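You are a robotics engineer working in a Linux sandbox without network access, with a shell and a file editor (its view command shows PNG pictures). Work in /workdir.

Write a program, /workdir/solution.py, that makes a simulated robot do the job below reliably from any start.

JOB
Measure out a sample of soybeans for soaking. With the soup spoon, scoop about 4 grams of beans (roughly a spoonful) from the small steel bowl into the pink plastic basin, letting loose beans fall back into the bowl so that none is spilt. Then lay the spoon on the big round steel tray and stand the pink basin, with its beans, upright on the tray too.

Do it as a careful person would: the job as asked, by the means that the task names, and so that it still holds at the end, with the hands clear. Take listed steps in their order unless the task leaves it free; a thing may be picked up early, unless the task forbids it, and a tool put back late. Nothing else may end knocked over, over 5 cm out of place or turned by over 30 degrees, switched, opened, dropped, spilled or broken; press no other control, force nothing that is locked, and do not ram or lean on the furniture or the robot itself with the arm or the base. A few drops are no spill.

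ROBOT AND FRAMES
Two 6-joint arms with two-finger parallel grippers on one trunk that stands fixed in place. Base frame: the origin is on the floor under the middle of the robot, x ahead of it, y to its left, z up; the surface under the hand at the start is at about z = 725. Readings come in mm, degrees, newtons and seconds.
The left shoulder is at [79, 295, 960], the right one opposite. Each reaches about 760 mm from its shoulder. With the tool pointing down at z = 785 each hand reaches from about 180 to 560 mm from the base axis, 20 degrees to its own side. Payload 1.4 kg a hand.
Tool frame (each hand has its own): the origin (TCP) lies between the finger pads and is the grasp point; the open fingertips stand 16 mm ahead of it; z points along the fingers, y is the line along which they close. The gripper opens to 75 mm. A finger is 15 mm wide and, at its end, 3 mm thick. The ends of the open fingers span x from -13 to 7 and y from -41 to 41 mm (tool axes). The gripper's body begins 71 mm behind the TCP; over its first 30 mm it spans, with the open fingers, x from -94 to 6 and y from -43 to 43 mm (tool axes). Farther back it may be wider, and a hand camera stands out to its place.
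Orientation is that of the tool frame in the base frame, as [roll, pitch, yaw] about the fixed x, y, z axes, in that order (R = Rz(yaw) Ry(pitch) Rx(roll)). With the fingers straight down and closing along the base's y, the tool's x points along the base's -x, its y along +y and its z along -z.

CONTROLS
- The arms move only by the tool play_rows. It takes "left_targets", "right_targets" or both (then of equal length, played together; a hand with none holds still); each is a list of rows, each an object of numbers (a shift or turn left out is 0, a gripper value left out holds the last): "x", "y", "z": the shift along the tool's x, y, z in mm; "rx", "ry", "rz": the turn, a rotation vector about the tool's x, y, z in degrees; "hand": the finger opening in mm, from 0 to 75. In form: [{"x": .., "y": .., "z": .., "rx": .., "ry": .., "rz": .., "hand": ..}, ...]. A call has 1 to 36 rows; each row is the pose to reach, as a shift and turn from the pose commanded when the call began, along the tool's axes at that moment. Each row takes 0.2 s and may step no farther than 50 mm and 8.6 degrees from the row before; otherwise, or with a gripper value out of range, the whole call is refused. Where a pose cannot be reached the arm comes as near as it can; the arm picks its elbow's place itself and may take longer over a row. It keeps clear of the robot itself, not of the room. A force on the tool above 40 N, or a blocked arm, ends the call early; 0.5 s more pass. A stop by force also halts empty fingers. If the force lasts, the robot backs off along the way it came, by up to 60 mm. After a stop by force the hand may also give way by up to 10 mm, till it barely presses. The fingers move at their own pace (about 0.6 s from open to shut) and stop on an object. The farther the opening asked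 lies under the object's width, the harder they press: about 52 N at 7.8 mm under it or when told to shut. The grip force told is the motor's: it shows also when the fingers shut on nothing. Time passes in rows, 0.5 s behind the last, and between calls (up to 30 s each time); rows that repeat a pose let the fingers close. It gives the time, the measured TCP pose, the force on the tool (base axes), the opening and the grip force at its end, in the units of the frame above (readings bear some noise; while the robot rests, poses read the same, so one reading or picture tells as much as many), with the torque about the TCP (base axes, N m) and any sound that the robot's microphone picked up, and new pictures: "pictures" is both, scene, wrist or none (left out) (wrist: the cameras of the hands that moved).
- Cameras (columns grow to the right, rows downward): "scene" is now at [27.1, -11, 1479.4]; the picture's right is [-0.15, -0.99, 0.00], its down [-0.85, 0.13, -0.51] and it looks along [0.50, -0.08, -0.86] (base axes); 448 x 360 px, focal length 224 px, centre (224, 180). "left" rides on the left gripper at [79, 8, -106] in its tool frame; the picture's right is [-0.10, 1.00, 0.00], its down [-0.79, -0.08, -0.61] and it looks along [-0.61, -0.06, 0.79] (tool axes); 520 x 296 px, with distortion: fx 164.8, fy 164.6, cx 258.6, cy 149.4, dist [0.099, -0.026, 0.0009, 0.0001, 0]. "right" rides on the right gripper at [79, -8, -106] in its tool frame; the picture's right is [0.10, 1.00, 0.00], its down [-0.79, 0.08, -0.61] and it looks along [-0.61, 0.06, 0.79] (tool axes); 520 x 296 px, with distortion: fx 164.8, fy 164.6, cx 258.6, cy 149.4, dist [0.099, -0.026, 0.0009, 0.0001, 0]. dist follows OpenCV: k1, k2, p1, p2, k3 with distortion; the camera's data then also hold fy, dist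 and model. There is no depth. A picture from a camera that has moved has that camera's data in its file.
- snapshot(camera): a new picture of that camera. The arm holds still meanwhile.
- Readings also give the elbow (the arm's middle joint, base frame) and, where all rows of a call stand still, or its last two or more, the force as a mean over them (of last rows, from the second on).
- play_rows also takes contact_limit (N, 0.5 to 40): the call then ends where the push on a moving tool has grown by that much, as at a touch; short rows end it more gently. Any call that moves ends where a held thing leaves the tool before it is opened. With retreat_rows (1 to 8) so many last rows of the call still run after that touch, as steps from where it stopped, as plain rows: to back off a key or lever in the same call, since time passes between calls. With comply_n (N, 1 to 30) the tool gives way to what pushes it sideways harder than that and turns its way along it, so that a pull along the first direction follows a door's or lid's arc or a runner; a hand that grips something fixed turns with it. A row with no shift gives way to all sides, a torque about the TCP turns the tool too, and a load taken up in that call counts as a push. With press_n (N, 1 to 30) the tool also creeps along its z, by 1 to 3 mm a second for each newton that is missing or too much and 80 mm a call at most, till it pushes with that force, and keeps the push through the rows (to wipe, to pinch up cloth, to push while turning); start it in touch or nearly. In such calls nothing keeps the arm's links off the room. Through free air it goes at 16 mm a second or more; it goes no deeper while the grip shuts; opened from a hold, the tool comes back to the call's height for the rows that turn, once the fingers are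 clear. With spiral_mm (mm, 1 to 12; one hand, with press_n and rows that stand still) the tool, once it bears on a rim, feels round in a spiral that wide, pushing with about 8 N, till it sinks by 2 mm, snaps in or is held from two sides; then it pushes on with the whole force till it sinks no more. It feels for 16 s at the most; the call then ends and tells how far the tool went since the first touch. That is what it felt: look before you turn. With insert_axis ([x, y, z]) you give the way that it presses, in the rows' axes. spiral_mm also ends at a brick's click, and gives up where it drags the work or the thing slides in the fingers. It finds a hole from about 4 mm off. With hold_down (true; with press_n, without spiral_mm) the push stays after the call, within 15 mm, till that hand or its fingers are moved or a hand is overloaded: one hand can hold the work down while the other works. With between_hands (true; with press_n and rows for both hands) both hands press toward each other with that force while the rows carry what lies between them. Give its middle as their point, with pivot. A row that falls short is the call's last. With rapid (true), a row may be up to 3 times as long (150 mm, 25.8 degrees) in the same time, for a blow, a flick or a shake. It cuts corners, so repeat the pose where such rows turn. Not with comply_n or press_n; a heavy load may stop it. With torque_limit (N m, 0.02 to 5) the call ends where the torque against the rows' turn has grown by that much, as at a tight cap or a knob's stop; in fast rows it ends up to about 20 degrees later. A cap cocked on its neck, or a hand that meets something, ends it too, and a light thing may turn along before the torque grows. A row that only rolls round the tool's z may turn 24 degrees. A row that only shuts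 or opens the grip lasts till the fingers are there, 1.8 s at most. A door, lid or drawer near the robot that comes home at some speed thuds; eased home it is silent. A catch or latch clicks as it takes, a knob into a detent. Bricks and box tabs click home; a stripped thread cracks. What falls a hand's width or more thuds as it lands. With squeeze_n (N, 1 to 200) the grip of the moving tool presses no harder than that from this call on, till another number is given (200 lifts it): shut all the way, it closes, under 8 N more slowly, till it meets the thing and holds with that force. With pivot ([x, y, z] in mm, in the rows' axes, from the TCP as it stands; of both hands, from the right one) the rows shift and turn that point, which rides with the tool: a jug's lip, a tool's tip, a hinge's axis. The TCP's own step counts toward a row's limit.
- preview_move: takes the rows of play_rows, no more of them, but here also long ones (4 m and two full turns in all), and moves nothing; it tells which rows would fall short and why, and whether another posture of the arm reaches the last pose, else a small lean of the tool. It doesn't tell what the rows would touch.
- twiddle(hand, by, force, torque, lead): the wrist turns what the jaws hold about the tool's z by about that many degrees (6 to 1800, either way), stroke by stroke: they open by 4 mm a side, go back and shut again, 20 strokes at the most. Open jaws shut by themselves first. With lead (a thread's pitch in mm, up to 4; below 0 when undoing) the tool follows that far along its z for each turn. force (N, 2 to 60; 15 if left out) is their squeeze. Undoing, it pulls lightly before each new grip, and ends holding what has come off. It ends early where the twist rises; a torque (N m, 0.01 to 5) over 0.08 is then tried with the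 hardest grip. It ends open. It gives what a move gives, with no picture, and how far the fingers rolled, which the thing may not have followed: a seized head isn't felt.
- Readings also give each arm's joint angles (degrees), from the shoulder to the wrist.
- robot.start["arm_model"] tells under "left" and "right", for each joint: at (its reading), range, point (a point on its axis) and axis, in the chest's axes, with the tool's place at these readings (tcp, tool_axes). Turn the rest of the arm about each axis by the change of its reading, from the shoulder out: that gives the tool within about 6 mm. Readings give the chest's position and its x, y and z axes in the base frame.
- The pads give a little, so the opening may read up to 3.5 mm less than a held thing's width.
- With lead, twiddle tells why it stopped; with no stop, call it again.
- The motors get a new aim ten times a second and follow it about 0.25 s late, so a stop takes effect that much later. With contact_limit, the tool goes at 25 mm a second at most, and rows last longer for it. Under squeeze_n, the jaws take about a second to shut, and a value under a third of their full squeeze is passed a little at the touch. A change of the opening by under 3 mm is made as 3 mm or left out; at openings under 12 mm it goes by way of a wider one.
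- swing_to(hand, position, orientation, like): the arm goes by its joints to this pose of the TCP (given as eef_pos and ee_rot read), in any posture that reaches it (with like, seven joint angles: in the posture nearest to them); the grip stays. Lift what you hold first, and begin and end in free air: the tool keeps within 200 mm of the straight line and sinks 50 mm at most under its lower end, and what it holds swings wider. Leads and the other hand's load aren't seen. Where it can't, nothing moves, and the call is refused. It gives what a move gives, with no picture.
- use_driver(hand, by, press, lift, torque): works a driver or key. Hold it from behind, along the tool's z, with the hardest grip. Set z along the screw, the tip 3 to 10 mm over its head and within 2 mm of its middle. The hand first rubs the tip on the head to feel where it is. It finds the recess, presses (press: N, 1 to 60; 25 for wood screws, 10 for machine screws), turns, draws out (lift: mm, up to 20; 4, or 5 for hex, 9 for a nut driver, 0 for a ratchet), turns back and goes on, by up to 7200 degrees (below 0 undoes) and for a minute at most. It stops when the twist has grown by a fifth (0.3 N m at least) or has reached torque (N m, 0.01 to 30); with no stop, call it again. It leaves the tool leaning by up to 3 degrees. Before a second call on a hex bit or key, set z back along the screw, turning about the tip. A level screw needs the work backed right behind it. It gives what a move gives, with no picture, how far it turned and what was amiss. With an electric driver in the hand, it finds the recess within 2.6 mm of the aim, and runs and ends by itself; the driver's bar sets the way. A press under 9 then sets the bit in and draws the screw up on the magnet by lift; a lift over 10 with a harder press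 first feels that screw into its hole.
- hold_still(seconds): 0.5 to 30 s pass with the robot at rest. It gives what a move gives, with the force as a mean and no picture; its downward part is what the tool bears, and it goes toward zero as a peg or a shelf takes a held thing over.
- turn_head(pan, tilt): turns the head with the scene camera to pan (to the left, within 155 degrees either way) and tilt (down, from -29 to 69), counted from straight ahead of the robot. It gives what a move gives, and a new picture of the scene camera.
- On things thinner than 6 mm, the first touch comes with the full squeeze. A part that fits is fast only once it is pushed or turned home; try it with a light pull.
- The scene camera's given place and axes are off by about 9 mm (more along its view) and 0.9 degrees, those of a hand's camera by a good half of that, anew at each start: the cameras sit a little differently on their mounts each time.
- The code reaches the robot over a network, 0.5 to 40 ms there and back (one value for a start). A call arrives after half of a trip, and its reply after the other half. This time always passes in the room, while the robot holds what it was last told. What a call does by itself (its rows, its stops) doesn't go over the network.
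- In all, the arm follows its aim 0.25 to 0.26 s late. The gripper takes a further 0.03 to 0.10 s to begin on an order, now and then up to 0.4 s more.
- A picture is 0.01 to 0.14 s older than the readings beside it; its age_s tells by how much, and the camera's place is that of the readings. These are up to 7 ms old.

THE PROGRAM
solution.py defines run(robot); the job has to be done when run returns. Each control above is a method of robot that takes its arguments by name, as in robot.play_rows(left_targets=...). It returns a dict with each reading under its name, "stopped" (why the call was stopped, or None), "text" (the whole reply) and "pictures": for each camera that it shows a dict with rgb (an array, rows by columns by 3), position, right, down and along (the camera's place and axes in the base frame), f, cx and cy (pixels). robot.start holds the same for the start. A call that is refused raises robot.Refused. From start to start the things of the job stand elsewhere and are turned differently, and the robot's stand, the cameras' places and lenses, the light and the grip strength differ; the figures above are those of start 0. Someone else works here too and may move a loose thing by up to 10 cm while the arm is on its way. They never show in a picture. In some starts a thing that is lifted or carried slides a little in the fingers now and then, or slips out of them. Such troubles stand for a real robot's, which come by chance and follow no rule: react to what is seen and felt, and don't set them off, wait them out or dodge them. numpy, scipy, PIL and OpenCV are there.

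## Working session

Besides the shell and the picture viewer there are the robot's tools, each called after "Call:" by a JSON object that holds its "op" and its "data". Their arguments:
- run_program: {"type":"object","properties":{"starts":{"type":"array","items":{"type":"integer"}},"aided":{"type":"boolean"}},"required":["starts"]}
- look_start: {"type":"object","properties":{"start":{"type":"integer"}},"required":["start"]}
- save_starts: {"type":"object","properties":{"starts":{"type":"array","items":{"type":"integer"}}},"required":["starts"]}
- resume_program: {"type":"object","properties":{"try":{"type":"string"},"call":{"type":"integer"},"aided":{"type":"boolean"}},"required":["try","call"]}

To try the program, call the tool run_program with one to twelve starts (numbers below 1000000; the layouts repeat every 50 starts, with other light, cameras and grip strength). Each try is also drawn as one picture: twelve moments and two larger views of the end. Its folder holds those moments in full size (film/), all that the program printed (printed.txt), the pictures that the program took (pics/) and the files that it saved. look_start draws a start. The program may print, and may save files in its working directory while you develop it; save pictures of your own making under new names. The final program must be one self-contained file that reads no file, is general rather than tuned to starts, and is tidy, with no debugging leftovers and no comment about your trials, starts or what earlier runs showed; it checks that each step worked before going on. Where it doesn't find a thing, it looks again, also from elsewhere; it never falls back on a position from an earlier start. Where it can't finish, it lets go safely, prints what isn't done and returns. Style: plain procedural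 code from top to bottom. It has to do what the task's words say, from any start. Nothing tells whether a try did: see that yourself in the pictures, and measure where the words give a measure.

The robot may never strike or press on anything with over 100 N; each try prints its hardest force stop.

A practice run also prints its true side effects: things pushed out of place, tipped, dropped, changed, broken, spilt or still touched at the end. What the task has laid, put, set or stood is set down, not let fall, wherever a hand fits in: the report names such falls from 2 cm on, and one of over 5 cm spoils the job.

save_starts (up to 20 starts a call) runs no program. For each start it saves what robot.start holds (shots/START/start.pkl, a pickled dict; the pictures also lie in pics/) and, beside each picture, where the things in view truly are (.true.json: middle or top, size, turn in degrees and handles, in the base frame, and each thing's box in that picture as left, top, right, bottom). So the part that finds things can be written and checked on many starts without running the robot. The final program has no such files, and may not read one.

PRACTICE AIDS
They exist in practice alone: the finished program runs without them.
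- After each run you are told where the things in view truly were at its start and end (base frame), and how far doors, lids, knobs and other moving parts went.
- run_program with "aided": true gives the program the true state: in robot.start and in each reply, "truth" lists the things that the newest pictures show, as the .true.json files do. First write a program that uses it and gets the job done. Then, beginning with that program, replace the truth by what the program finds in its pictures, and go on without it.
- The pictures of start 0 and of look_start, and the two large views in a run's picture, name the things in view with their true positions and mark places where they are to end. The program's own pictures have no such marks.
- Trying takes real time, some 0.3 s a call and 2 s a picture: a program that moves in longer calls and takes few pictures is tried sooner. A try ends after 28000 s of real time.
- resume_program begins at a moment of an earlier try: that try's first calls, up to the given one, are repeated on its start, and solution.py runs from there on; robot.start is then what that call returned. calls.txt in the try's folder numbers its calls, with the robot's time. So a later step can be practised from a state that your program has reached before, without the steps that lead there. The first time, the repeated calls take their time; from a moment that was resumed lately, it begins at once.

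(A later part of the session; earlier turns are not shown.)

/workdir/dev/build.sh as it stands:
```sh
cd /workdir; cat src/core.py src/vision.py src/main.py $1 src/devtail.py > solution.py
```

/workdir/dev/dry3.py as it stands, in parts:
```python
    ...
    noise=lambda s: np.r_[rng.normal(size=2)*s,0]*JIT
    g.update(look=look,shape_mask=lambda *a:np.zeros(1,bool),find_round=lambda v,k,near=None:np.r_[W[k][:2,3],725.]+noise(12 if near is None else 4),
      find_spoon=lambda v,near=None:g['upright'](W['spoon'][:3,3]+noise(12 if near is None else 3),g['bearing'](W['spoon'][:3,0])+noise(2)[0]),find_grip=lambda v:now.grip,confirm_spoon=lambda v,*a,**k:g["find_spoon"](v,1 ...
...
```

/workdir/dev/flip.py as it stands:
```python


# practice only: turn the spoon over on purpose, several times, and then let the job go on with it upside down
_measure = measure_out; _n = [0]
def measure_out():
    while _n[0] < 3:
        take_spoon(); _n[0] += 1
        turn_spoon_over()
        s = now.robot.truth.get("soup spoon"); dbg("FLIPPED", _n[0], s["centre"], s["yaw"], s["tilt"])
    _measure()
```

```bash
cd /workdir && sed -i "s/g.update(look=look,/g.update(calibrate=lambda s:None,look=look,/" dev/dry3.py && sed -i 's/        s = now.robot.truth.get("soup spoon"); dbg("FLIPPED", _n\[0\], s\["centre"\], s\["yaw"\], s\["tilt"\])/        s = now.robot.truth.get("soup spoon"); dbg("FLIPPED", _n[0], s and (s["centre"], s["yaw"], s["tilt"]))/' dev/flip.py && sh dev/build.sh dev/flip.py && timeout 550 python3 -W ignore dev/dry3.py 0 3 9 14 22 31 2>&1 | cut -c1-200 | tail -8; grep -h "^FLIP " /tmp/dry{0,3,9,14,22,31}/dbg.txt | uniq
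```

```text
0 273s cpu7 (7, 'grasp') relay 1 st  67 0 -0.5 ([20, 80, 0], [110, 115, 0]) ([20, 70, 0], [120, 140, 0]) tray  25. pinch  0 1 0 20 h  779.0 [] []
3 251s cpu6 (21, 'scoop') relay 0 st  70 -5 -0.5 ([20, 70, 0], [120, 140, 0]) ([20, 70, 0], [120, 140, 0]) tray  19. pinch  0 1 0 20 h  779.0 [] []
9 314s cpu6 (12, 'grasp') relay 3 st  70 -5 -0.5 ([20, 70, 0], [120, 140, 0]) ([20, 75, -20], [120, 120, -10]) tray  13. pinch  0 1 0 20 h  779.0 [] []
14 231s cpu7 (15, 'carry') relay 0 st  67 0 -0.5 ([20, 80, 0], [110, 110, 0]) ([20, 80, 0], [110, 110, 0]) tray  19. pinch  -15 -1 0 20 h  779.0 [] []
22 322s cpu6 (22, 'scoop') relay 3 st  67 0 -0.5 ([20, 80, 0], [110, 115, 0]) ([20, 75, -20], [120, 120, -10]) tray  19. pinch  0 1 0 20 h  779.0 [] []
31 274s cpu6 (21, 'carry') relay 1 st  67 0 -0.5 ([20, 75, 0], [120, 135, 0]) ([20, 85, -10], [120, 135, 0]) tray  25. pinch  0 1 0 20 h  779.0 [] []
FLIP 41.68938041855525 [277.8 109.  815.1] [289.6 153.1 725. ] -105.0
FLIP 41.84284872190141 [330.8  55.9 815.1] [342.6 100.  725. ] -105.0
FLIP 41.778561548818004 [525.1 183.1 815.1] [487.7 209.3 725. ] -35.00000000000002
FLIP 42.11359757102465 [288.8  53.4 815.1] [296.7  98.4 725. ] -100.0
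FLIP 42.00320389559892 [488.5 303.8 815.1] [443.5 311.7 725. ] -10.000000000000004
FLIP 42.04473473729406 [331.9  96.5 815.1] [339.8 141.5 725. ] -100.0
```

Call:
{"op": "run_program", "data": {"starts": [503,509,514,522], "aided": true}}

```text
start 503: the program ran to its end; ended at 481 s after 265 calls; force stops 0; side effects: none; picture: runs/039_start503/film.png
truly, at the start (base frame, mm): soup spoon middle [304.0, 124.0, 731.0], turned -172.0 degrees; steel bowl middle [500.0, 57.0, 755.0], turned -179.0 degrees; plastic basin middle [578.0, 238.0, 751.0], turned 6.0 degrees; round tray middle [410.0, -228.0, 735.0], turned 90.0 degrees
truly, at the end (base frame, mm): soup spoon middle [438.0, -203.0, 735.0], turned 99.0 degrees; steel bowl middle [509.0, 66.0, 755.0], turned 179.0 degrees; plastic basin middle [346.0, -283.0, 755.0], turned -45.0 degrees; round tray middle [410.0, -228.0, 735.0], turned 90.0 degrees; tea cup middle [452.0, -669.0, 781.0], turned 90.0 degrees; tea tray middle [565.0, -600.0, 742.0], turned 87.0 degrees
Done: the basin holds about 4.9 g and stands on the tray with the spoon.

start 509: the program ran to its end; ended at 523 s after 276 calls; force stops 0; side effects: none; picture: runs/039_start509/film.png
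truly, at the start (base frame, mm): soup spoon middle [339.0, 129.0, 731.0], turned -10.0 degrees; steel bowl middle [494.0, 45.0, 755.0], turned -18.0 degrees; plastic basin middle [674.0, 188.0, 751.0], turned 156.0 degrees; round tray middle [460.0, -228.0, 735.0], turned 90.0 degrees
truly, at the end (base frame, mm): soup spoon middle [487.0, -158.0, 735.0], turned 106.0 degrees; steel bowl middle [494.0, 45.0, 755.0], turned -18.0 degrees; plastic basin middle [430.0, -250.0, 755.0], turned 109.0 degrees; round tray middle [460.0, -227.0, 735.0], turned 90.0 degrees; tea cup middle [501.0, -669.0, 781.0], turned 90.0 degrees
Done: the basin holds about 3.8 g and stands on the tray with the spoon.

start 514: the program ran to its end; ended at 242 s after 247 calls; force stops 0; side effects: none; picture: runs/039_start514/film.png
truly, at the start (base frame, mm): soup spoon middle [340.0, 294.0, 731.0], turned -21.0 degrees; steel bowl middle [420.0, 0.0, 755.0], turned 90.0 degrees; plastic basin middle [515.0, 163.0, 751.0], turned 167.0 degrees; round tray middle [360.0, -228.0, 735.0], turned 90.0 degrees
truly, at the end (base frame, mm): soup spoon middle [284.0, 347.0, 731.0], turned 155.0 degrees; steel bowl middle [420.0, 0.0, 755.0], turned 90.0 degrees; plastic basin middle [515.0, 163.0, 751.0], turned 167.0 degrees; round tray middle [360.0, -228.0, 735.0], turned 90.0 degrees; tea cup middle [401.0, -669.0, 781.0], turned 90.0 degrees; tea tray middle [515.0, -600.0, 742.0], turned 87.0 degrees; tea cup middle [408.0, -745.0, 781.0], turned 90.0 degrees; tea cup middle [472.0, -748.0, 781.0], turned 90.0 degrees
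Not done: measuring out the beans, laying the spoon on the tray, standing the basin on the tray, checking the tray (the basin is not seen).

start 522: the program ran to its end; ended at 844 s after 452 calls; force stops 0; side effects: none; picture: runs/039_start522/film.png
truly, at the start (base frame, mm): soup spoon middle [332.0, 349.0, 731.0], turned 32.0 degrees; steel bowl middle [480.0, 156.0, 755.0], turned 104.0 degrees; plastic basin middle [684.0, 234.0, 751.0], turned 171.0 degrees; round tray middle [460.0, -178.0, 735.0], turned 90.0 degrees
truly, at the end (base frame, mm): soup spoon middle [503.0, -125.0, 735.0], turned 105.0 degrees; steel bowl middle [480.0, 156.0, 755.0], turned 104.0 degrees; plastic basin middle [422.0, -222.0, 755.0], turned 130.0 degrees; round tray middle [460.0, -178.0, 735.0], turned 90.0 degrees; tea cup middle [501.0, -619.0, 781.0], turned 90.0 degrees; tea cup middle [508.0, -695.0, 781.0], turned 90.0 degrees
Done: the basin holds about 4.3 g and stands on the tray with the spoon.
```

```bash
cd /workdir; ls; ls runs | tail -8; cat runs/039_start514/printed.txt | tail -20; tail -60 runs/039_start514/dbg.txt | cut -c1-220
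```

```text
dev
pics
runs
shots
solution.py
src
src_v1
src_v2
src_v3
src_v4
src_v5
start0
038_start509
038_start510
038_start511
038_start513
039_start503
039_start509
039_start514
039_start522
Not done: measuring out the beans, laying the spoon on the tray, standing the basin on the tray, checking the tray (the basin is not seen).
   want [433.2  84.6 864.3] off [-216.8  322.1  252.9]
[227] play_rows survey t=226.8 p=[214.4, 410.1, 1118.3] F=[1.5, -1.6, -0.2] w=10.7
   TEXT ['left hand out of reach, approached as far as the arm can: row 1 (row 1: joint 4 at its end (1 is at the shoulder); short by 43.0 mm and 3.0 degrees)']
   want [250. 480. 960.] off [-35.6 -69.9 158.3]
[228] snapshot survey t=None p=None F=None w=None
   round tray [ 362.6 -220.1  725. ] 0.81 0.79 1.00
   round bowl [421.2   9.  725. ] 0.73 0.75 1.00
   round basin [510.4 175.4 725. ] 0.95 0.89 1.00
[229] play_rows survey t=227.9 p=[213.0, 410.2, 1118.2] F=[0.4, -2.3, -2.6] w=10.7
   TEXT ['left hand out of reach, approached as far as the arm can: row 1 (row 1: joint 4 at its end (1 is at the shoulder); short by 14.0 mm and 7.0 degrees)']
   want [439.3  77.9 846.8] off [-226.3  332.3  271.4]
[230] play_rows survey t=228.7 p=[212.9, 410.3, 1118.2] F=[1.1, -1.6, -0.7] w=10.7
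   want [439.3  77.9 846.8] off [-226.4  332.4  271.4]
[231] snapshot at basin t=None p=None F=None w=None
   grip [-0.  -0.  -0.2] [-0.   0.1  0.3] 0.79 0.84
RECOVER the basin is not seen
[232] play_rows survey t=229.6 p=[211.1, 412.8, 1117.7] F=[1.8, -2.1, 1.2] w=10.7
   TEXT ['left hand out of reach, approached as far as the arm can: row 1 (row 1: joint 4 at its end (1 is at the shoulder); short by 41.0 mm and 3.0 degrees)']
   want [250. 480. 960.] off [-38.9 -67.2 157.7]
[233] snapshot survey t=None p=None F=None w=None
   round tray [ 362.6 -220.1  725. ] 0.80 0.79 1.00
   round bowl [421.    9.1 725. ] 0.73 0.75 1.00
   round basin [510.2 175.5 725. ] 0.95 0.88 1.00
[234] play_rows survey t=230.7 p=[211.8, 414.0, 1118.5] F=[-0.3, 2.2, 4.4] w=10.7
   TEXT ['left hand out of reach, approached as far as the arm can: row 1 (row 1: joint 4 at its end (1 is at the shoulder); short by 13.0 mm and 7.0 degrees)']
   want [439.3  78.  847. ] off [-227.5  336.   271.5]
[235] play_rows survey t=231.5 p=[211.6, 414.2, 1118.3] F=[0.4, 0.4, 2.4] w=10.7
   want [439.3  78.  847. ] off [-227.7  336.2  271.3]
[236] snapshot at basin t=None p=None F=None w=None
   grip [0.3 0.1 0.2] [-0.   0.4  0.1] 0.79 0.85
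RECOVER the basin is not seen
[237] play_rows survey t=232.4 p=[210.4, 417.7, 1118.4] F=[0.2, -0.6, 0.2] w=10.7
   TEXT ['left hand out of reach, approached as far as the arm can: row 1 (row 1: joint 4 at its end (1 is at the shoulder); short by 41.0 mm and 3.0 degrees)']
   want [250. 480. 960.] off [-39.6 -62.3 158.4]
[238] snapshot survey t=None p=None F=None w=None
   round tray [ 362.9 -220.2  725. ] 0.81 0.79 1.00
   round bowl [421.2   9.1 725. ] 0.73 0.75 1.00
   round basin [510.3 175.4 725. ] 0.95 0.88 1.00
[239] play_rows survey t=233.6 p=[210.6, 417.3, 1117.9] F=[1.2, 0.3, 2.2] w=10.7
   TEXT ['left hand out of reach, approached as far as the arm can: row 1 (row 1: joint 4 at its end (1 is at the shoulder); short by 13.0 mm and 7.0 degrees)']
   want [433.5  84.2 847. ] off [-222.9  333.1  270.9]
[240] play_rows survey t=234.4 p=[210.6, 417.3, 1117.9] F=[0.4, -0.4, 1.5] w=10.7
   want [433.5  84.2 847. ] off [-222.9  333.1  270.9]
[241] snapshot at basin t=None p=None F=None w=None
   grip [-0.  -0.3  0.8] [-0.   0.2  0.2] 0.78 0.85
[242] play_rows lay t=235.4 p=[209.4, 420.1, 1118.6] F=[1.0, -1.4, 0.8] w=10.7
   TEXT ['left hand out of reach, approached as far as the arm can: row 1 (row 1: joint 4 at its end (1 is at the shoulder); short by 46.0 mm and 3.0 degrees)']
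   want [340.3 146.4 834.7] off [-130.9  273.7  283.9]
[243] play_rows lay t=237.2 p=[243.3, 393.7, 1077.9] F=[-0.1, 2.9, 3.3] w=10.7
   want [340.3 146.4 774.7] off [-97.  247.3 303.2]
[244] play_rows lay t=238.5 p=[252.9, 387.3, 1069.8] F=[0.2, 0.9, 1.6] w=10.7
   want [340.3 146.4 760.7] off [-87.4 240.9 309.1]
[245] play_rows lay t=239.9 p=[205.9, 416.9, 1108.7] F=[-0.3, -2.2, -3.5] w=10.7
   TEXT ['left hand out of reach, approached as far as the arm can: row 4 (row 4: joint 4 at its end (1 is at the shoulder); short by 20.0 mm and 0.0 degrees)']
   want [ 340.3  146.4 1059.8] off [-134.4  270.5   48.9]
[246] play_rows lay t=241.4 p=[205.9, 416.6, 1109.1] F=[1.3, -1.0, -1.8] w=29.8
   TEXT ['heard: thud']
[247] play_rows lay t=242.2 p=[205.8, 417.1, 1109.1] F=[1.2, -1.6, -2.0] w=29.8
   TEXT ['left hand out of reach, approached as far as the arm can: row 1 (row 1: joint 4 at its end (1 is at the shoulder); short by 15.0 mm and 1.0 degrees)']
   want [ 340.3  146.4 1075.8] off [-134.5  270.7   33.3]
```

```bash
cd /workdir; wc -l src/*.py; cat src/main.py
```

```text
  351 src/core.py
   23 src/devtail.py
  766 src/main.py
  329 src/vision.py
 1469 total
# ---------------------------------------------------------------- finding the things

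def parking_pose():
    return pose([250, 480, 960], downward(215, 10))


def park():
    """Takes both arms out of the head camera's way."""
    for hand, tool in (("right", pose([230, -450, 1000], downward(150))), ("left", parking_pose())):
        now.reading = now.robot.swing_to(
            hand=hand, position=tool[:3, 3].tolist(), like=list(now.reading[f"{hand}_joint angles"]),
            orientation=Rotation.from_matrix(tool[:3, :3]).as_euler("xyz", degrees=True).tolist())
    now.command = now.aim = parking_pose()


def viewing_pose(point, *rotations):
    """A tool pose from which the hand's camera sees the ground about a point, or None.

    It has one of the given rotations if the arm can do that, else the one with the steepest view.
    """
    point = np.array([point[0], point[1], TABLE + 10])
    others = [downward(outward(point) + turn, tilt, lean) for turn in range(70, 291, 20)
              for tilt in (30, 15, 0, -20, -40) for lean in (0, -15, 15, -30, 30)]
    for rotation in list(rotations) + sorted(others, key=lambda rotation: (rotation @ ([10, 0, 135] - CAMERA))[2]):
        for distance in (135, 165):
            tool = pose(point - rotation @ [10, 0, distance], rotation)
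            if room([tool], 34) > 25:
                return tool
    return None


def search_views(near=None):
    """One picture of the table after another: from the head, turned this way and that, then from the hand.

    The hand begins with the ground around the point near.
    """
    tag("survey")
    for head in (None, (15, 58), (-15, 66), (0, 60)):
        travel(parking_pose())
        if head:
            now.robot.turn_head(pan=head[0], tilt=head[1])
        yield look("scene")
    spots = [] if near is None else [near, *(near + ring(80, 0, 5))]
    spots += [now.places["tray"]] if "tray" in now.places else []
    spots += [SHOULDER + distance * toward(heading) for heading in (-50, -20, 10) for distance in (500, 330)]
    for spot in spots:
        tool = viewing_pose(spot)
        if tool is not None:
            travel(tool)
            yield inspect(list(now.places))[0]


def survey():
    """Finds the tray, the bowl and the basin. A place known from nearer by stands unless the thing has moved."""
    missing = ["tray", "bowl", "basin"]
    for view in search_views():
        for name in list(missing):
            centre = find_round(view, name)
            if centre is not None:
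                missing.remove(name)
                if name not in now.places or flat_distance(centre, now.places[name]) > 55:
                    now.places[name] = centre
        if not missing:
            return
    raise Failed("cannot find the " + " and the ".join(missing))


def approach(name, go):
    """Calls go(), which takes the hand to a round thing, till the thing is seen where it was expected."""
    for _ in range(4):
        expected = now.places[name]
        go()
        tag("at " + name)
        view, found = inspect([name])
        if name not in found:
            raise Interrupted(f"the {name} is not seen")
        if flat_distance(now.places[name], expected) < 35:
            return view
    raise Interrupted(f"the {name} does not stay in place")


# ---------------------------------------------------------------- the spoon

def handle_grip(along, side, tilt):
    """The tool's pose on the spoon's handle, with the fingertips down on the ground."""
    rotation = downward(side, tilt)
    return pose([along, 0, -(hand_points(11) @ rotation.T)[:, 2].min()], rotation)


def grasp_room(spoon, grip):
    return room([raised(spoon @ grip, height) for height in (-10, 30, 80)], 34, ["table"])


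def scooping_grip():
    return handle_grip(-25, 0, 30)


def choose_grip(spoon):
    """The scooping grip where there is room for it, else the grip with the most room."""
    if grasp_room(spoon, scooping_grip()) > 12:
        return scooping_grip()
    grips = [handle_grip(along, side, tilt)
             for tilt in (0, 10, -10, 20, -20) for along in (-10, -30) for side in (0, 180)]
    turned = [spoon @ upright([0, 0], turn, 0) for turn in (-4, 4)]
    return max(grips, key=lambda grip: min(30, *(grasp_room(place, grip) for place in turned)))


def sight_spoon(grip=None):
    """Looks for the lying spoon from above its supposed place and tells whether it is seen thereabouts.

    The hand is turned as it will be for the grip, since the arm's readings are off by another amount in each posture.
    """
    for _ in range(4):
        expected = now.spoon[:3, 3]
        tool = viewing_pose(expected, (now.spoon @ (choose_grip(now.spoon) if grip is None else grip))[:3, :3])
        if tool is None:
            break
        tag("hover")
        travel(tool, opening=34)
        now.spoon = spoon_nearby(inspect()[0])
        if now.spoon is None:
            break
        if flat_distance(now.spoon[:3, 3], expected) < 40:
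            return True
    now.spoon = None
    return False


def locate_spoon():
    """Sees the lying spoon from above: at its last known place, or else wherever a search shows it."""
    if now.spoon is not None:
        now.last_known = now.spoon[:3, 3]
        if sight_spoon():
            return
    for view in search_views(now.last_known):
        for near in [None] if now.last_known is None else [now.last_known, None]:
            now.spoon = find_spoon(view, near)
            if now.spoon is not None and sight_spoon():
                return
    raise Failed("cannot find the spoon")


def on_open_table(spoon):
    """Whether a spoon at this pose lies before the arm and no nearer to the table's edge than the tray does."""
    points = apply(spoon, skin("spoon"))
    return points[:, 0].min() > now.places["tray"][0] - 150 and points[:, 1].max() < SHOULDER[1] + 150


def plan_slide():
    """How to slide the lying spoon into the open with the shut fingertips, in its dish or else on its handle.

    Gives the least room on the way, the tool's pose in the spoon's frame and the shift.
    """
    points, parts = apply(now.spoon, skin("spoon")), np.linspace(0.2, 1, 5)
    least = min(clearance(points, ["table"]) - 2, 3)
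    goals = []
    for shift in np.concatenate([ring(distance, 0) for distance in (60, 100, 140)]):
        goal = shifted(now.spoon, shift)
        if on_open_table(goal) and clearance([points + part * shift for part in parts], ["table"]) > least:
            goals.append((grasp_room(goal, choose_grip(goal)) - 5, shift))
    hands = []
    for turn, tilt, lean in product(range(60, 301, 15), (0, 20, -20, 40, -40), (0, 15, -15, 30, -30)):
        rotation = downward(outward(now.spoon[:3, 3]) + turn, tilt, lean)
        for point, enough in ((DISH, 25), ([-50, 0, 8], 15)):
            tool = pose(apply(now.spoon, point) - rotation @ FINGERTIP, rotation)
            way = [raised(tool, -8), raised(tool, 20), along_fingers(tool, -45), along_fingers(tool, -80)]
            hands.append((min(room(way, 0, ["table"]), enough) - 0.05 * (abs(tilt) + abs(lean)), tool))
    best_room, best = -1000, (None, None)
    for hand_room, tool in sorted(hands, key=lambda hand: -hand[0])[:30]:
        for goal_room, shift in goals:
            if min(hand_room, goal_room) > best_room:
                way = [shifted(tool, part * shift) for part in parts] + [raised(shifted(tool, shift), 70)]
                # Fingers that point the way they go may stub on the ground.
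                pushing = max(tool[:3, 2] @ toward(bearing(shift)), 0)
                least = min(hand_room, goal_room, room(way, 0, ["table"])) - 20 * pushing
                if least > best_room:
                    best_room, best = least, (np.linalg.inv(now.spoon) @ tool, shift)
    dbg("SLIDE", f"{best_room:.1f}", best[1], None if best[0] is None else apply(best[0], FINGERTIP))
    return best_room, *best


def slide_spoon(touch, shift):
    """Sets the shut fingertips on the lying spoon and slides it over the table."""
    tag("slide")
    tool = now.spoon @ touch
    travel(along_fingers(tool, -80), opening=0)
    spoon = spoon_nearby(inspect()[0])
    if spoon is not None:
        offset = apply(spoon @ touch, FINGERTIP) - apply(tool, FINGERTIP)
        now.spoon, tool = spoon, shifted(tool, offset)
        if np.linalg.norm(offset) > 30 or not reachable([tool]):
            return
    glide([along_fingers(tool, -45)])
    touch_down(tool)
    rise(read_tool()[2, 3] - now.aim[2, 3] - 3)
    move_by(shift, step=10)
    now.spoon, now.misses = shifted(now.spoon, shift), 0
    rise(80)


def draw_out(spoon):
    """Draws the held spoon sideways from a pose where it lies under the rim of the bowl or the basin."""
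    points = apply(spoon, skin("spoon"))
    for name in ("bowl", "basin"):
        centre = now.places[name]
        nearest = points[np.argmin(flat_distance(points, centre))]
        overlap = RADII[name][0] + 8 - flat_distance(nearest, centre)
        if overlap > 0:
            dbg("DRAW", name, overlap)
            move_by(overlap * toward(bearing(nearest - centre)) + [0, 0, 16], step=8)


def pick_spoon():
    """One try at picking the spoon up. It leaves the hand empty if the spoon lies otherwise than thought.

    Where the spoon is hard to get at, the try only slides it to a better place.
    """
    locate_spoon()
    grip = choose_grip(now.spoon)
    if turn_between(now.spoon @ grip, now.aim) > 45 and not sight_spoon(grip):
        return
    dbg("GRIP", grip[:3, 3], bearing(grip[:3, 0]), grasp_room(now.spoon, grip))
    now.misses += 1
    if grasp_room(now.spoon, grip) < 10 or now.misses > 3:
        slide_room, touch, shift = plan_slide()
        if slide_room > np.clip(grasp_room(now.spoon, grip), -3, 5):
            slide_spoon(touch, shift)
            return
    if grasp_room(now.spoon, grip) < 0:
        raise Interrupted("there is no room to take the spoon")
    tag("near")
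    travel(raised(now.spoon @ grip, 80))
    glide([raised(now.spoon @ grip, 24)])
    spoon = confirm_spoon(inspect()[0], 0.42 if now.misses == 1 else 0.35)
    if spoon is None or grasp_room(spoon, grip) < min(grasp_room(now.spoon, grip), 10) - 8:
        rise(70)
        return
    now.spoon = spoon
    tag("grasp")
    touch_down(spoon @ grip)
    if not 7 < set_fingers(0) < 15:
        set_fingers(34)
        rise(90)
        return
    now.held, now.grip, now.spoon, now.misses = "spoon", grip, None, 0
    draw_out(spoon)
    rise(90)
    tag("lifted")
    inspect()


def laying_grip():
    """The grip on the held spoon, less the part of a swing that the ground undoes as the spoon is laid down."""
    tilt = bearing([-now.grip[2, 2], now.grip[0, 2]])
    return swung(now.grip, min(33 - tilt, 0))


def put_spoon(spot):
    """Lays the spoon down at a pose and lets go."""
    tag("lay")
    travel(raised(spot @ laying_grip(), 80))
    touch_down(spot @ laying_grip())
    now.spoon = spot
    let_go(30)
    rise(80)


def turning_spot():
    """A free place among the things where the held spoon can be laid down and then taken with the scooping grip."""
    here = now.aim @ np.linalg.inv(now.grip)
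    spots = [upright((x, y), heading) for x in range(240, 620, 25) for y in range(0, 440, 25)
             for heading in range(0, 360, 15)]
    spots.sort(key=lambda spot: flat_distance(spot[:3, 3], here[:3, 3]) + 0.3 * turn_between(spot, here))
    shape, laying, scooping = skin("spoon"), laying_grip(), scooping_grip()
    for margin in (30, 16):
        for spot in spots:
            if (on_open_table(spot) and clearance(apply(spot, shape), ["table"]) > margin
                    and grasp_room(spot, laying) > margin - 6
                    and all(grasp_room(spot @ upright([0, 0], turn, 0), scooping) > margin for turn in (-12, 12))):
                return spot
    raise Interrupted("there is no free place to turn the spoon")


def take_spoon():
    """Gets the spoon into the scooping grip, laying it down and taking it anew where it cannot be taken so."""
    for _ in range(14):
        if not now.held:
            pick_spoon()
        elif turn_between(now.grip, scooping_grip()) < 18 and -52 < now.grip[0, 3] < -8:
            return
        else:
            put_spoon(turning_spot())
            dbg("SPOT", now.spoon[:3, 3], bearing(now.spoon[:3, 0]))
    raise Failed("the spoon cannot be taken for scooping")


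# ---------------------------------------------------------------- the beans

def spoon_over(centre, turn, lean, ahead, height, pitch):
    """The tool's pose with the spoon's tip ahead of and above centre, its heading turned from straight outward."""
    heading = outward(centre) + turn
    rotation = rz(heading) @ rx(lean) @ ry(pitch)
    return pose(centre + [0, 0, height] + ahead * toward(heading) - rotation @ TIP, rotation) @ now.grip


def scooping_stroke(depth):
    """Tool poses from above the bowl through the beans at a depth and up again, leant as little as the reach allows."""
    stroke = [(35, 85, 15), (-22, 56, 55), (-10, 38 - depth, 55), (16, 36 - depth, 46), (29, 40 - depth, 33),
              (31, 57 - depth, 25), (24, 66, 22)]
    centre = now.places["bowl"]
    for lean in range(0, -45, -5):
        for turn in range(64, 150, 3):
            if all(room([spoon_over(centre + shift * toward(outward(centre)), turn + spare, lean, *step)
                         for step in stroke], 11, ["bowl"]) > 10 for shift, spare in ((10, -3), (10, 3), (-10, -3))):
                dbg("STROKE", turn, lean, depth)
                return [spoon_over(centre, turn, lean, *step) for step in stroke]
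    raise Interrupted("the bowl is out of reach")


def tipping_way(name):
    """The smoothest way from above the bowl or the basin to tip the spoon over its middle, as steeply as the arm can.

    Gives rows of pitch, turn, lean and the six joint angles.
    """
    routes, costs = [[]], np.zeros(1)
    for pitch in range(20, 121, 10):
        ahead = np.interp(pitch, (20, 55), (30, 0))
        height = HEIGHT[name] + np.interp(pitch, (20, 55, 90, 120), (32, -2, -2, 10))
        longer = []
        for turn in range(60, 181, 5):
            for lean in range(0, -45, -10):
                tool = spoon_over(now.places[name], turn, lean, ahead, height, pitch)
                if room([tool], 11) > 9:
                    row = np.array([pitch, turn, lean, *joints_for(tool)])
                    steps = np.array([np.sum((route[-1] - row)[3:] ** 2) if route else 3 * lean ** 2
                                      for route in routes])
                    best = np.argmin(costs + steps)
                    if pitch == 20 or steps[best] < 40 ** 2:
                        longer.append((costs[best] + steps[best] + lean ** 2, routes[best] + [row]))
        if not longer:
            break
        costs, routes = np.array([cost for cost, _ in longer]), [route for _, route in longer]
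    way = np.array(routes[np.argmin(costs)])
< truncated lines 349-427 >
... dbg("COUNT", count, f"{beans_in_spoon(view):.1f}")
        if count is not None:
            now.count = count
            return beans_in_spoon(view)
    raise Interrupted("the basin's floor is hidden")


def turn_spoon_over():
    """Stands the held spoon on its tip at a free place, a little past upright, and lets it lie over that way."""
    options = []
    for distance, heading, turn in product(range(250, 520, 25), range(-50, 15, 5), range(90, 181, 10)):
        point = upright(SHOULDER + distance * toward(heading), 0)[:3, 3]
        tool = spoon_over(point, turn, 0, 0, 0, 100)
        spoon = upright(point + TIP[0] * toward(heading + turn), heading + turn + 180)
        least = min(room([raised(tool, height) for height in (-20, 90)], 34, ["table"]),
                    clearance(apply(spoon, skin("spoon")), ["table"]), 50)
        if least > 20 and on_open_table(shifted(spoon, [-40, 40, 0])):
            options.append((least - 0.05 * flat_distance(spoon[:3, 3], now.places["bowl"]), tool, spoon))
    if not options:
        raise Failed("the spoon takes up no beans")
    _, tool, spoon = max(options, key=lambda option: option[0])
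    dbg("FLIP", _, tool[:3, 3], spoon[:3, 3], bearing(spoon[:3, 0]))
    tag("flip")
    travel(raised(tool, 70))
    touch_down(tool)
    now.spoon = spoon
    let_go(34)
    rise(90)


def measure_out():
    """Spoons beans into the basin till the count is right. A spoonful that would be too much goes back into the bowl.

    Beans cling to the spoon after a deep scoop, so it takes a few at a time and suits its depth to the last yield.
    A spoon that comes up empty even from the greatest depth has fallen upside down.
    """
    take_spoon()
    travel(counting_pose(-1))
    clinging, depth, in_vain = count_beans(), 0.0, 0
    for attempt in range(20):
        missing = BEANS_WANTED - now.count
        under, over = (1, 1.3) if attempt < 13 else (2, 2.2)
        if missing < under:
            break
        take_spoon()
        scoop(depth)
        load = hold_over("bowl")
        taken = load - clinging
        depth = np.clip(depth + np.clip(min(missing, 3.5) - taken, -4, 3), -12, 15)
        in_vain = in_vain + 1 if depth == 15 and taken <= 0.6 else 0
        if in_vain == 3:
            turn_spoon_over()
            raise Interrupted("the spoon was upside down")
        if taken > 0.6 and load - clinging / 2 < missing + over:
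            hold_over("basin")
            tip("basin")
            clinging = count_beans()
        elif taken > 0.6:
            tip("bowl")
            clinging = hold_over("bowl")
        else:
            now.loaded, clinging = False, min(load, clinging)
    dbg("FINAL", now.count)


# ---------------------------------------------------------------- the tray

def basin_spots(spoon):
    """The best places on the tray for the basin beside a spoon at this pose, and the most room that it has there."""
    tray = now.places["tray"]
    spots = tray + np.concatenate([ring(radius, 0, 18) for radius in (0, 20, 40, 60, 75)])
    off_centre, fingers = flat_distance(spots, tray), spots - 75 * toward(outward(tray))
    gaps = [flat_distance(points[:, None], apply(spoon, skin("spoon"))).min(1) for points in (spots, fingers)]
    rooms = np.minimum.reduce([gaps[0] - BASIN_FLOOR - 10, gaps[1] - 15, 100 - off_centre,
                               135 - flat_distance(fingers, tray), 680 - flat_distance(spots, SHOULDER)])
    best = [k for k in np.argsort(0.05 * off_centre - np.minimum(rooms, 35)) if rooms[k] >= min(rooms.max(), 14)]
    return spots[best], rooms.max()


def spoon_spot():
    """A pose for the held spoon on the tray, with the most room for the hand, the spoon and the basin."""
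    tray, grip, best, best_room = now.places["tray"], laying_grip(), None, -10
    for lean in (0, -10, -20):
        for centre in tray + np.concatenate([ring(radius, 0, 18) for radius in (50, 70, 90)]):
            for turn in range(60, 301, 12):
                spot = pose([*centre[:2], TRAY_FLOOR], rz(outward(centre) + turn) @ rx(lean))
                least = min(25 + 0.6 * lean, grasp_room(spot, grip) + 5)
                if least > best_room:
                    least = min(least, clearance(apply(spot, skin("spoon")), ["table"]), basin_spots(spot)[1])
                if least > best_room:
                    best, best_room = spot, least
    dbg("TRAYSPOT", None if best is None else np.r_[best[:3, 3] - tray, bearing(best[:3, 0])], best_room)
    if best is None:
        raise Interrupted("the tray is out of reach")
    return best


def spoon_on_tray():
    return now.spoon is not None and flat_distance(apply(now.spoon, skin("spoon")), now.places["tray"]).max() < 165


def lay_spoon():
    """Lays the spoon on the tray."""
    for _ in range(8):
        if spoon_on_tray():
            return
        if now.held:
            approach("tray", lambda: travel(raised(spoon_spot() @ laying_grip(), 80)))
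            put_spoon(spoon_spot())
            locate_spoon()
        else:
            pick_spoon()
    raise Failed("the spoon does not stay on the tray")


def wall_grip(side, tilt):
    """The tool's pose astride the basin's wall where it crosses the basin's x axis."""
    height = HEIGHT["basin"] - 17
    return pose([BASIN_FLOOR - 3 + height * np.tan(np.radians(BASIN_SLOPE)), 0, height],
                downward(90 * side, tilt, side * BASIN_SLOPE))


def sag():
    """How much lower the loaded hand may be than it reads, judged by the height at which its camera saw the basin."""
    return max(now.places["basin"][2] - TABLE, 0) + 7


def basin_route(start, grip, height, margin):
    """Poses of the basin at a height from start to above a free place on the tray, around the bowl; or None."""
    first, near = outward(start[:3, 3]), flat_distance(start[:3, 3], SHOULDER)
    others = ["table", "tray", "basin"]
    for goal in basin_spots(now.spoon)[0]:
        turn, farther = outward(goal) - first, flat_distance(goal, SHOULDER) - near
        end = upright(goal, bearing(start[:3, 0]) + turn) @ grip
        if room([raised(end, -4), along_fingers(end, -45), along_fingers(end, -85)], 34, others) < margin:
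            continue
        for swerve in sorted(range(-260, 261, 20), key=abs):
            route = []
            for part in np.linspace(0, 1, 25):
                distance = near + part * farther + swerve * min(1, 5 * part, 5 - 5 * part)
                route.append(upright(SHOULDER + distance * toward(first + part * turn),
                                     bearing(start[:3, 0]) + part * turn, TABLE + height))
            if (clearance([apply(place, skin("basin")) for place in route[2:]], others) > margin + 10
                    and room([place @ grip for place in route], 20, others) > margin
                    and reachable([raised(place, sag()) @ grip for place in route])):
                return [raised(place, sag()) for place in route]
    return None


def plan_basin():
    """The basin's pose with its x axis toward the place to pinch, and the grip, for which there is room all the way."""
    centre = now.places["basin"]
    options = [(turn, side, tilt) for turn in range(-90, 91, 15) for side in (1, -1) for tilt in (0, 15, -15)]
    options.sort(key=lambda option: abs(option[0]) + 3 * abs(option[2]))
    for height, margin, count in ((47, 20, 14), (97, 20, 40), (97, 6, len(options))):
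        for turn, side, tilt in options[:count]:
            start, grip = upright(centre, outward(centre) + 180 + turn, centre[2]), wall_grip(side, tilt)
            tools = [along_fingers(start @ grip, distance) for distance in (8, -45, -80)]
            if room(tools, 44, ["table", "basin"]) > margin and basin_route(start, grip, height, 12):
                dbg("PINCH", turn, side, tilt, margin)
                return start, grip
    raise Interrupted("there is no room to take the basin")


def pick_basin():
    """One try at lifting the basin by its wall. It leaves the hand empty if the basin is not where it was thought."""
    approach("basin", lambda: travel(along_fingers(np.matmul(*plan_basin()), -80), opening=44))
    start, grip = plan_basin()
    travel(along_fingers(start @ grip, -80))
    tag("near basin")
    glide([along_fingers(start @ grip, -46)])
    stayed = "basin" in inspect()[1] and flat_distance(now.places["basin"], start[:3, 3]) < 35
    start[:3, 3] = now.places["basin"]
    way = [along_fingers(start @ grip, distance) for distance in (-66, 0)]
    glide([along_fingers(now.aim, -20)])
    if not stayed or room(way, 44, ["table", "basin"]) < 0:
        return
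    tag("pinch")
    glide(way, step=10)
    set_fingers(0)
    now.held, now.grip = "basin", grip
    glide([raised(now.aim, 45)], step=8)
    tag("basin lifted")
    inspect()


def under_basin():
    """An upright pose at the level of the held basin's lowest point, and the tool's pose in it."""
    basin = now.aim @ np.linalg.inv(now.grip)
    place = upright(basin[:3, 3], bearing(basin[:3, 0]), apply(basin, skin("basin"))[:, 2].min())
    return place, np.linalg.inv(place) @ now.aim


def carry_basin():
    """Takes the held basin to above its place on the tray, looking on the way how it hangs in the fingers."""
    ways = ((47, 12), (47, 6), (97, 12), (97, 0))
    route = next(filter(None, (basin_route(*under_basin(), *way) for way in ways)), None)
    if route is None:
        put_basin(under_basin()[0][:3, 3])
        return
    dbg("ROUTE", [p[:3, 3].round().tolist() for p in route[::6]])
    on_tray = route[-1][:3, 3] - now.places["tray"]
    for part in np.array_split(route, 3):
        tag("carry")
        glide([place @ under_basin()[1] for place in part], step=22)
        inspect()
    put_basin(now.places["tray"] + on_tray)


def put_basin(centre):
    """Stands the held basin down at a place under the hand, level if the arm can, and draws the fingers out."""
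    place, grip = under_basin()
    spot = upright(centre, bearing(place[:3, 0]), TRAY_FLOOR)
    if room([raised(spot @ now.grip, height) for height in (35, -10)], 20, ["table", "tray"]) > 4:
        grip = now.grip
    tag("stand")
    glide([raised(spot @ grip, sag() + 35)], step=10)
    touch_down(raised(spot @ grip, sag()))
    now.places["basin"] = spot[:3, 3]
    let_go(34)
    glide([along_fingers(now.aim, -50), along_fingers(now.aim, -85)], step=12)


def basin_on_tray():
    return now.held != "basin" and flat_distance(now.places["basin"], now.places["tray"]) < 105


def stand_basin():
    """Carries the basin to the tray and stands it beside the spoon."""
    for _ in range(10):
        if basin_on_tray():
            return
        if now.held:
            carry_basin()
        else:
            pick_basin()
    raise Failed("the basin does not get onto the tray")


def recount():
    """Counts the beans in the basin once more with the empty hand, where its camera gets a clear view."""
    tool = viewing_pose(now.places["basin"])
    if tool is not None:
        tag("recount")
        travel(tool, opening=60)
        view, found = inspect(["basin"])
        count = beans_in_basin(view) if found else None
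        dbg("RECOUNT", count, now.count)
        if count is not None:
            now.count = count


def check_tray():
    """Sees that the spoon and the filled basin are on the tray, puts back what is not and takes the hand away."""
    for _ in range(3):
        if not now.held:
            locate_spoon()
        lay_spoon()
        stand_basin()
        recount()
        survey()
        if basin_on_tray():
            return
    raise Failed("the basin does not stay on the tray")


# ---------------------------------------------------------------- the job

def begin(robot):
    now.robot, now.reading = robot, robot.start
    now.command = now.aim = read_tool()  # the tool's pose as commanded and as wanted
    now.camera_error = np.zeros(3)  # how far the hand's camera sits off its given place, in the tool's frame
    now.places = {}  # the middle of each round thing's foot
    now.spoon = None  # the spoon's pose where it lies
    now.last_known = None  # the point where the spoon last lay or left the hand
    now.misses = 0  # the number of tries at picking it up where it lies
    now.held = now.grip = None  # the name of what is held and the tool's pose in that thing's frame
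    now.loaded = False  # whether there are loose beans in the spoon
    now.count = 0  # the number of beans in the basin


def recover(reason):
    """Gets the hand clear after an interruption, finds out what it still holds and looks for the rest."""
    dbg("RECOVER", reason)
    tag("recover")
    if now.held == "spoon":
        now.last_known = now.aim[:3, 3]
    if now.held and ("left the tool" in reason or (now.held == "spoon" and read_opening() < 7)):
        let_go(34)
    if now.held == "basin" and find_grip(look("left")) is None:
        let_go(34)
    if now.held == "spoon" and "not seen in the fingers" in reason:
        now.grip = swung(scooping_grip(), 45)
    if now.held != "basin":
        rise(max(TABLE + 130 - now.aim[2, 3], 30))
        unload()
        if not (now.held and "in the fingers" in reason):
            survey()


def give_up():
    """Sets down what the hand holds and takes the hand away."""
    for attempt in range(3):
        try:
            if now.held and attempt == 2:
                touch_down(raised(now.aim, TABLE + 45 - now.aim[2, 3]))
                let_go(34)
            elif now.held == "spoon":
                unload()
                put_spoon(turning_spot())
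            elif now.held == "basin":
                put_basin(under_basin()[0][:3, 3])
            rise(60)
            return
        except (Interrupted, now.robot.Refused) as reason:
            print(f"While letting go: {reason}.")
    let_go(34)


def run(robot):
    begin(robot)
    steps = [("finding the things", survey), ("measuring out the beans", measure_out),
             ("laying the spoon on the tray", lay_spoon), ("standing the basin on the tray", stand_basin),
             ("checking the tray", check_tray)]
    trouble, interruptions = None, 0
    try:
        calibrate(robot.start["pictures"]["left"])
        park()
        while steps:
            try:
                if trouble:
                    recover(trouble)
                    trouble = None
                steps[0][1]()
                steps.pop(0)
            except (Interrupted, robot.Refused) as reason:
                trouble, interruptions = str(reason), interruptions + 1
                if interruptions > 20:
                    raise Failed(trouble)
    except (Failed, robot.Refused) as reason:
        give_up()
        print(f"Not done: {', '.join(what for what, _ in steps)} ({reason}).")
        return
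    verdict = "Done" if abs(now.count - BEANS_WANTED) < 2.1 else "Not done, the amount is off"
    print(f"{verdict}: the basin holds about {now.count * BEAN_MASS:.1f} g and stands on the tray with the spoon.")
```

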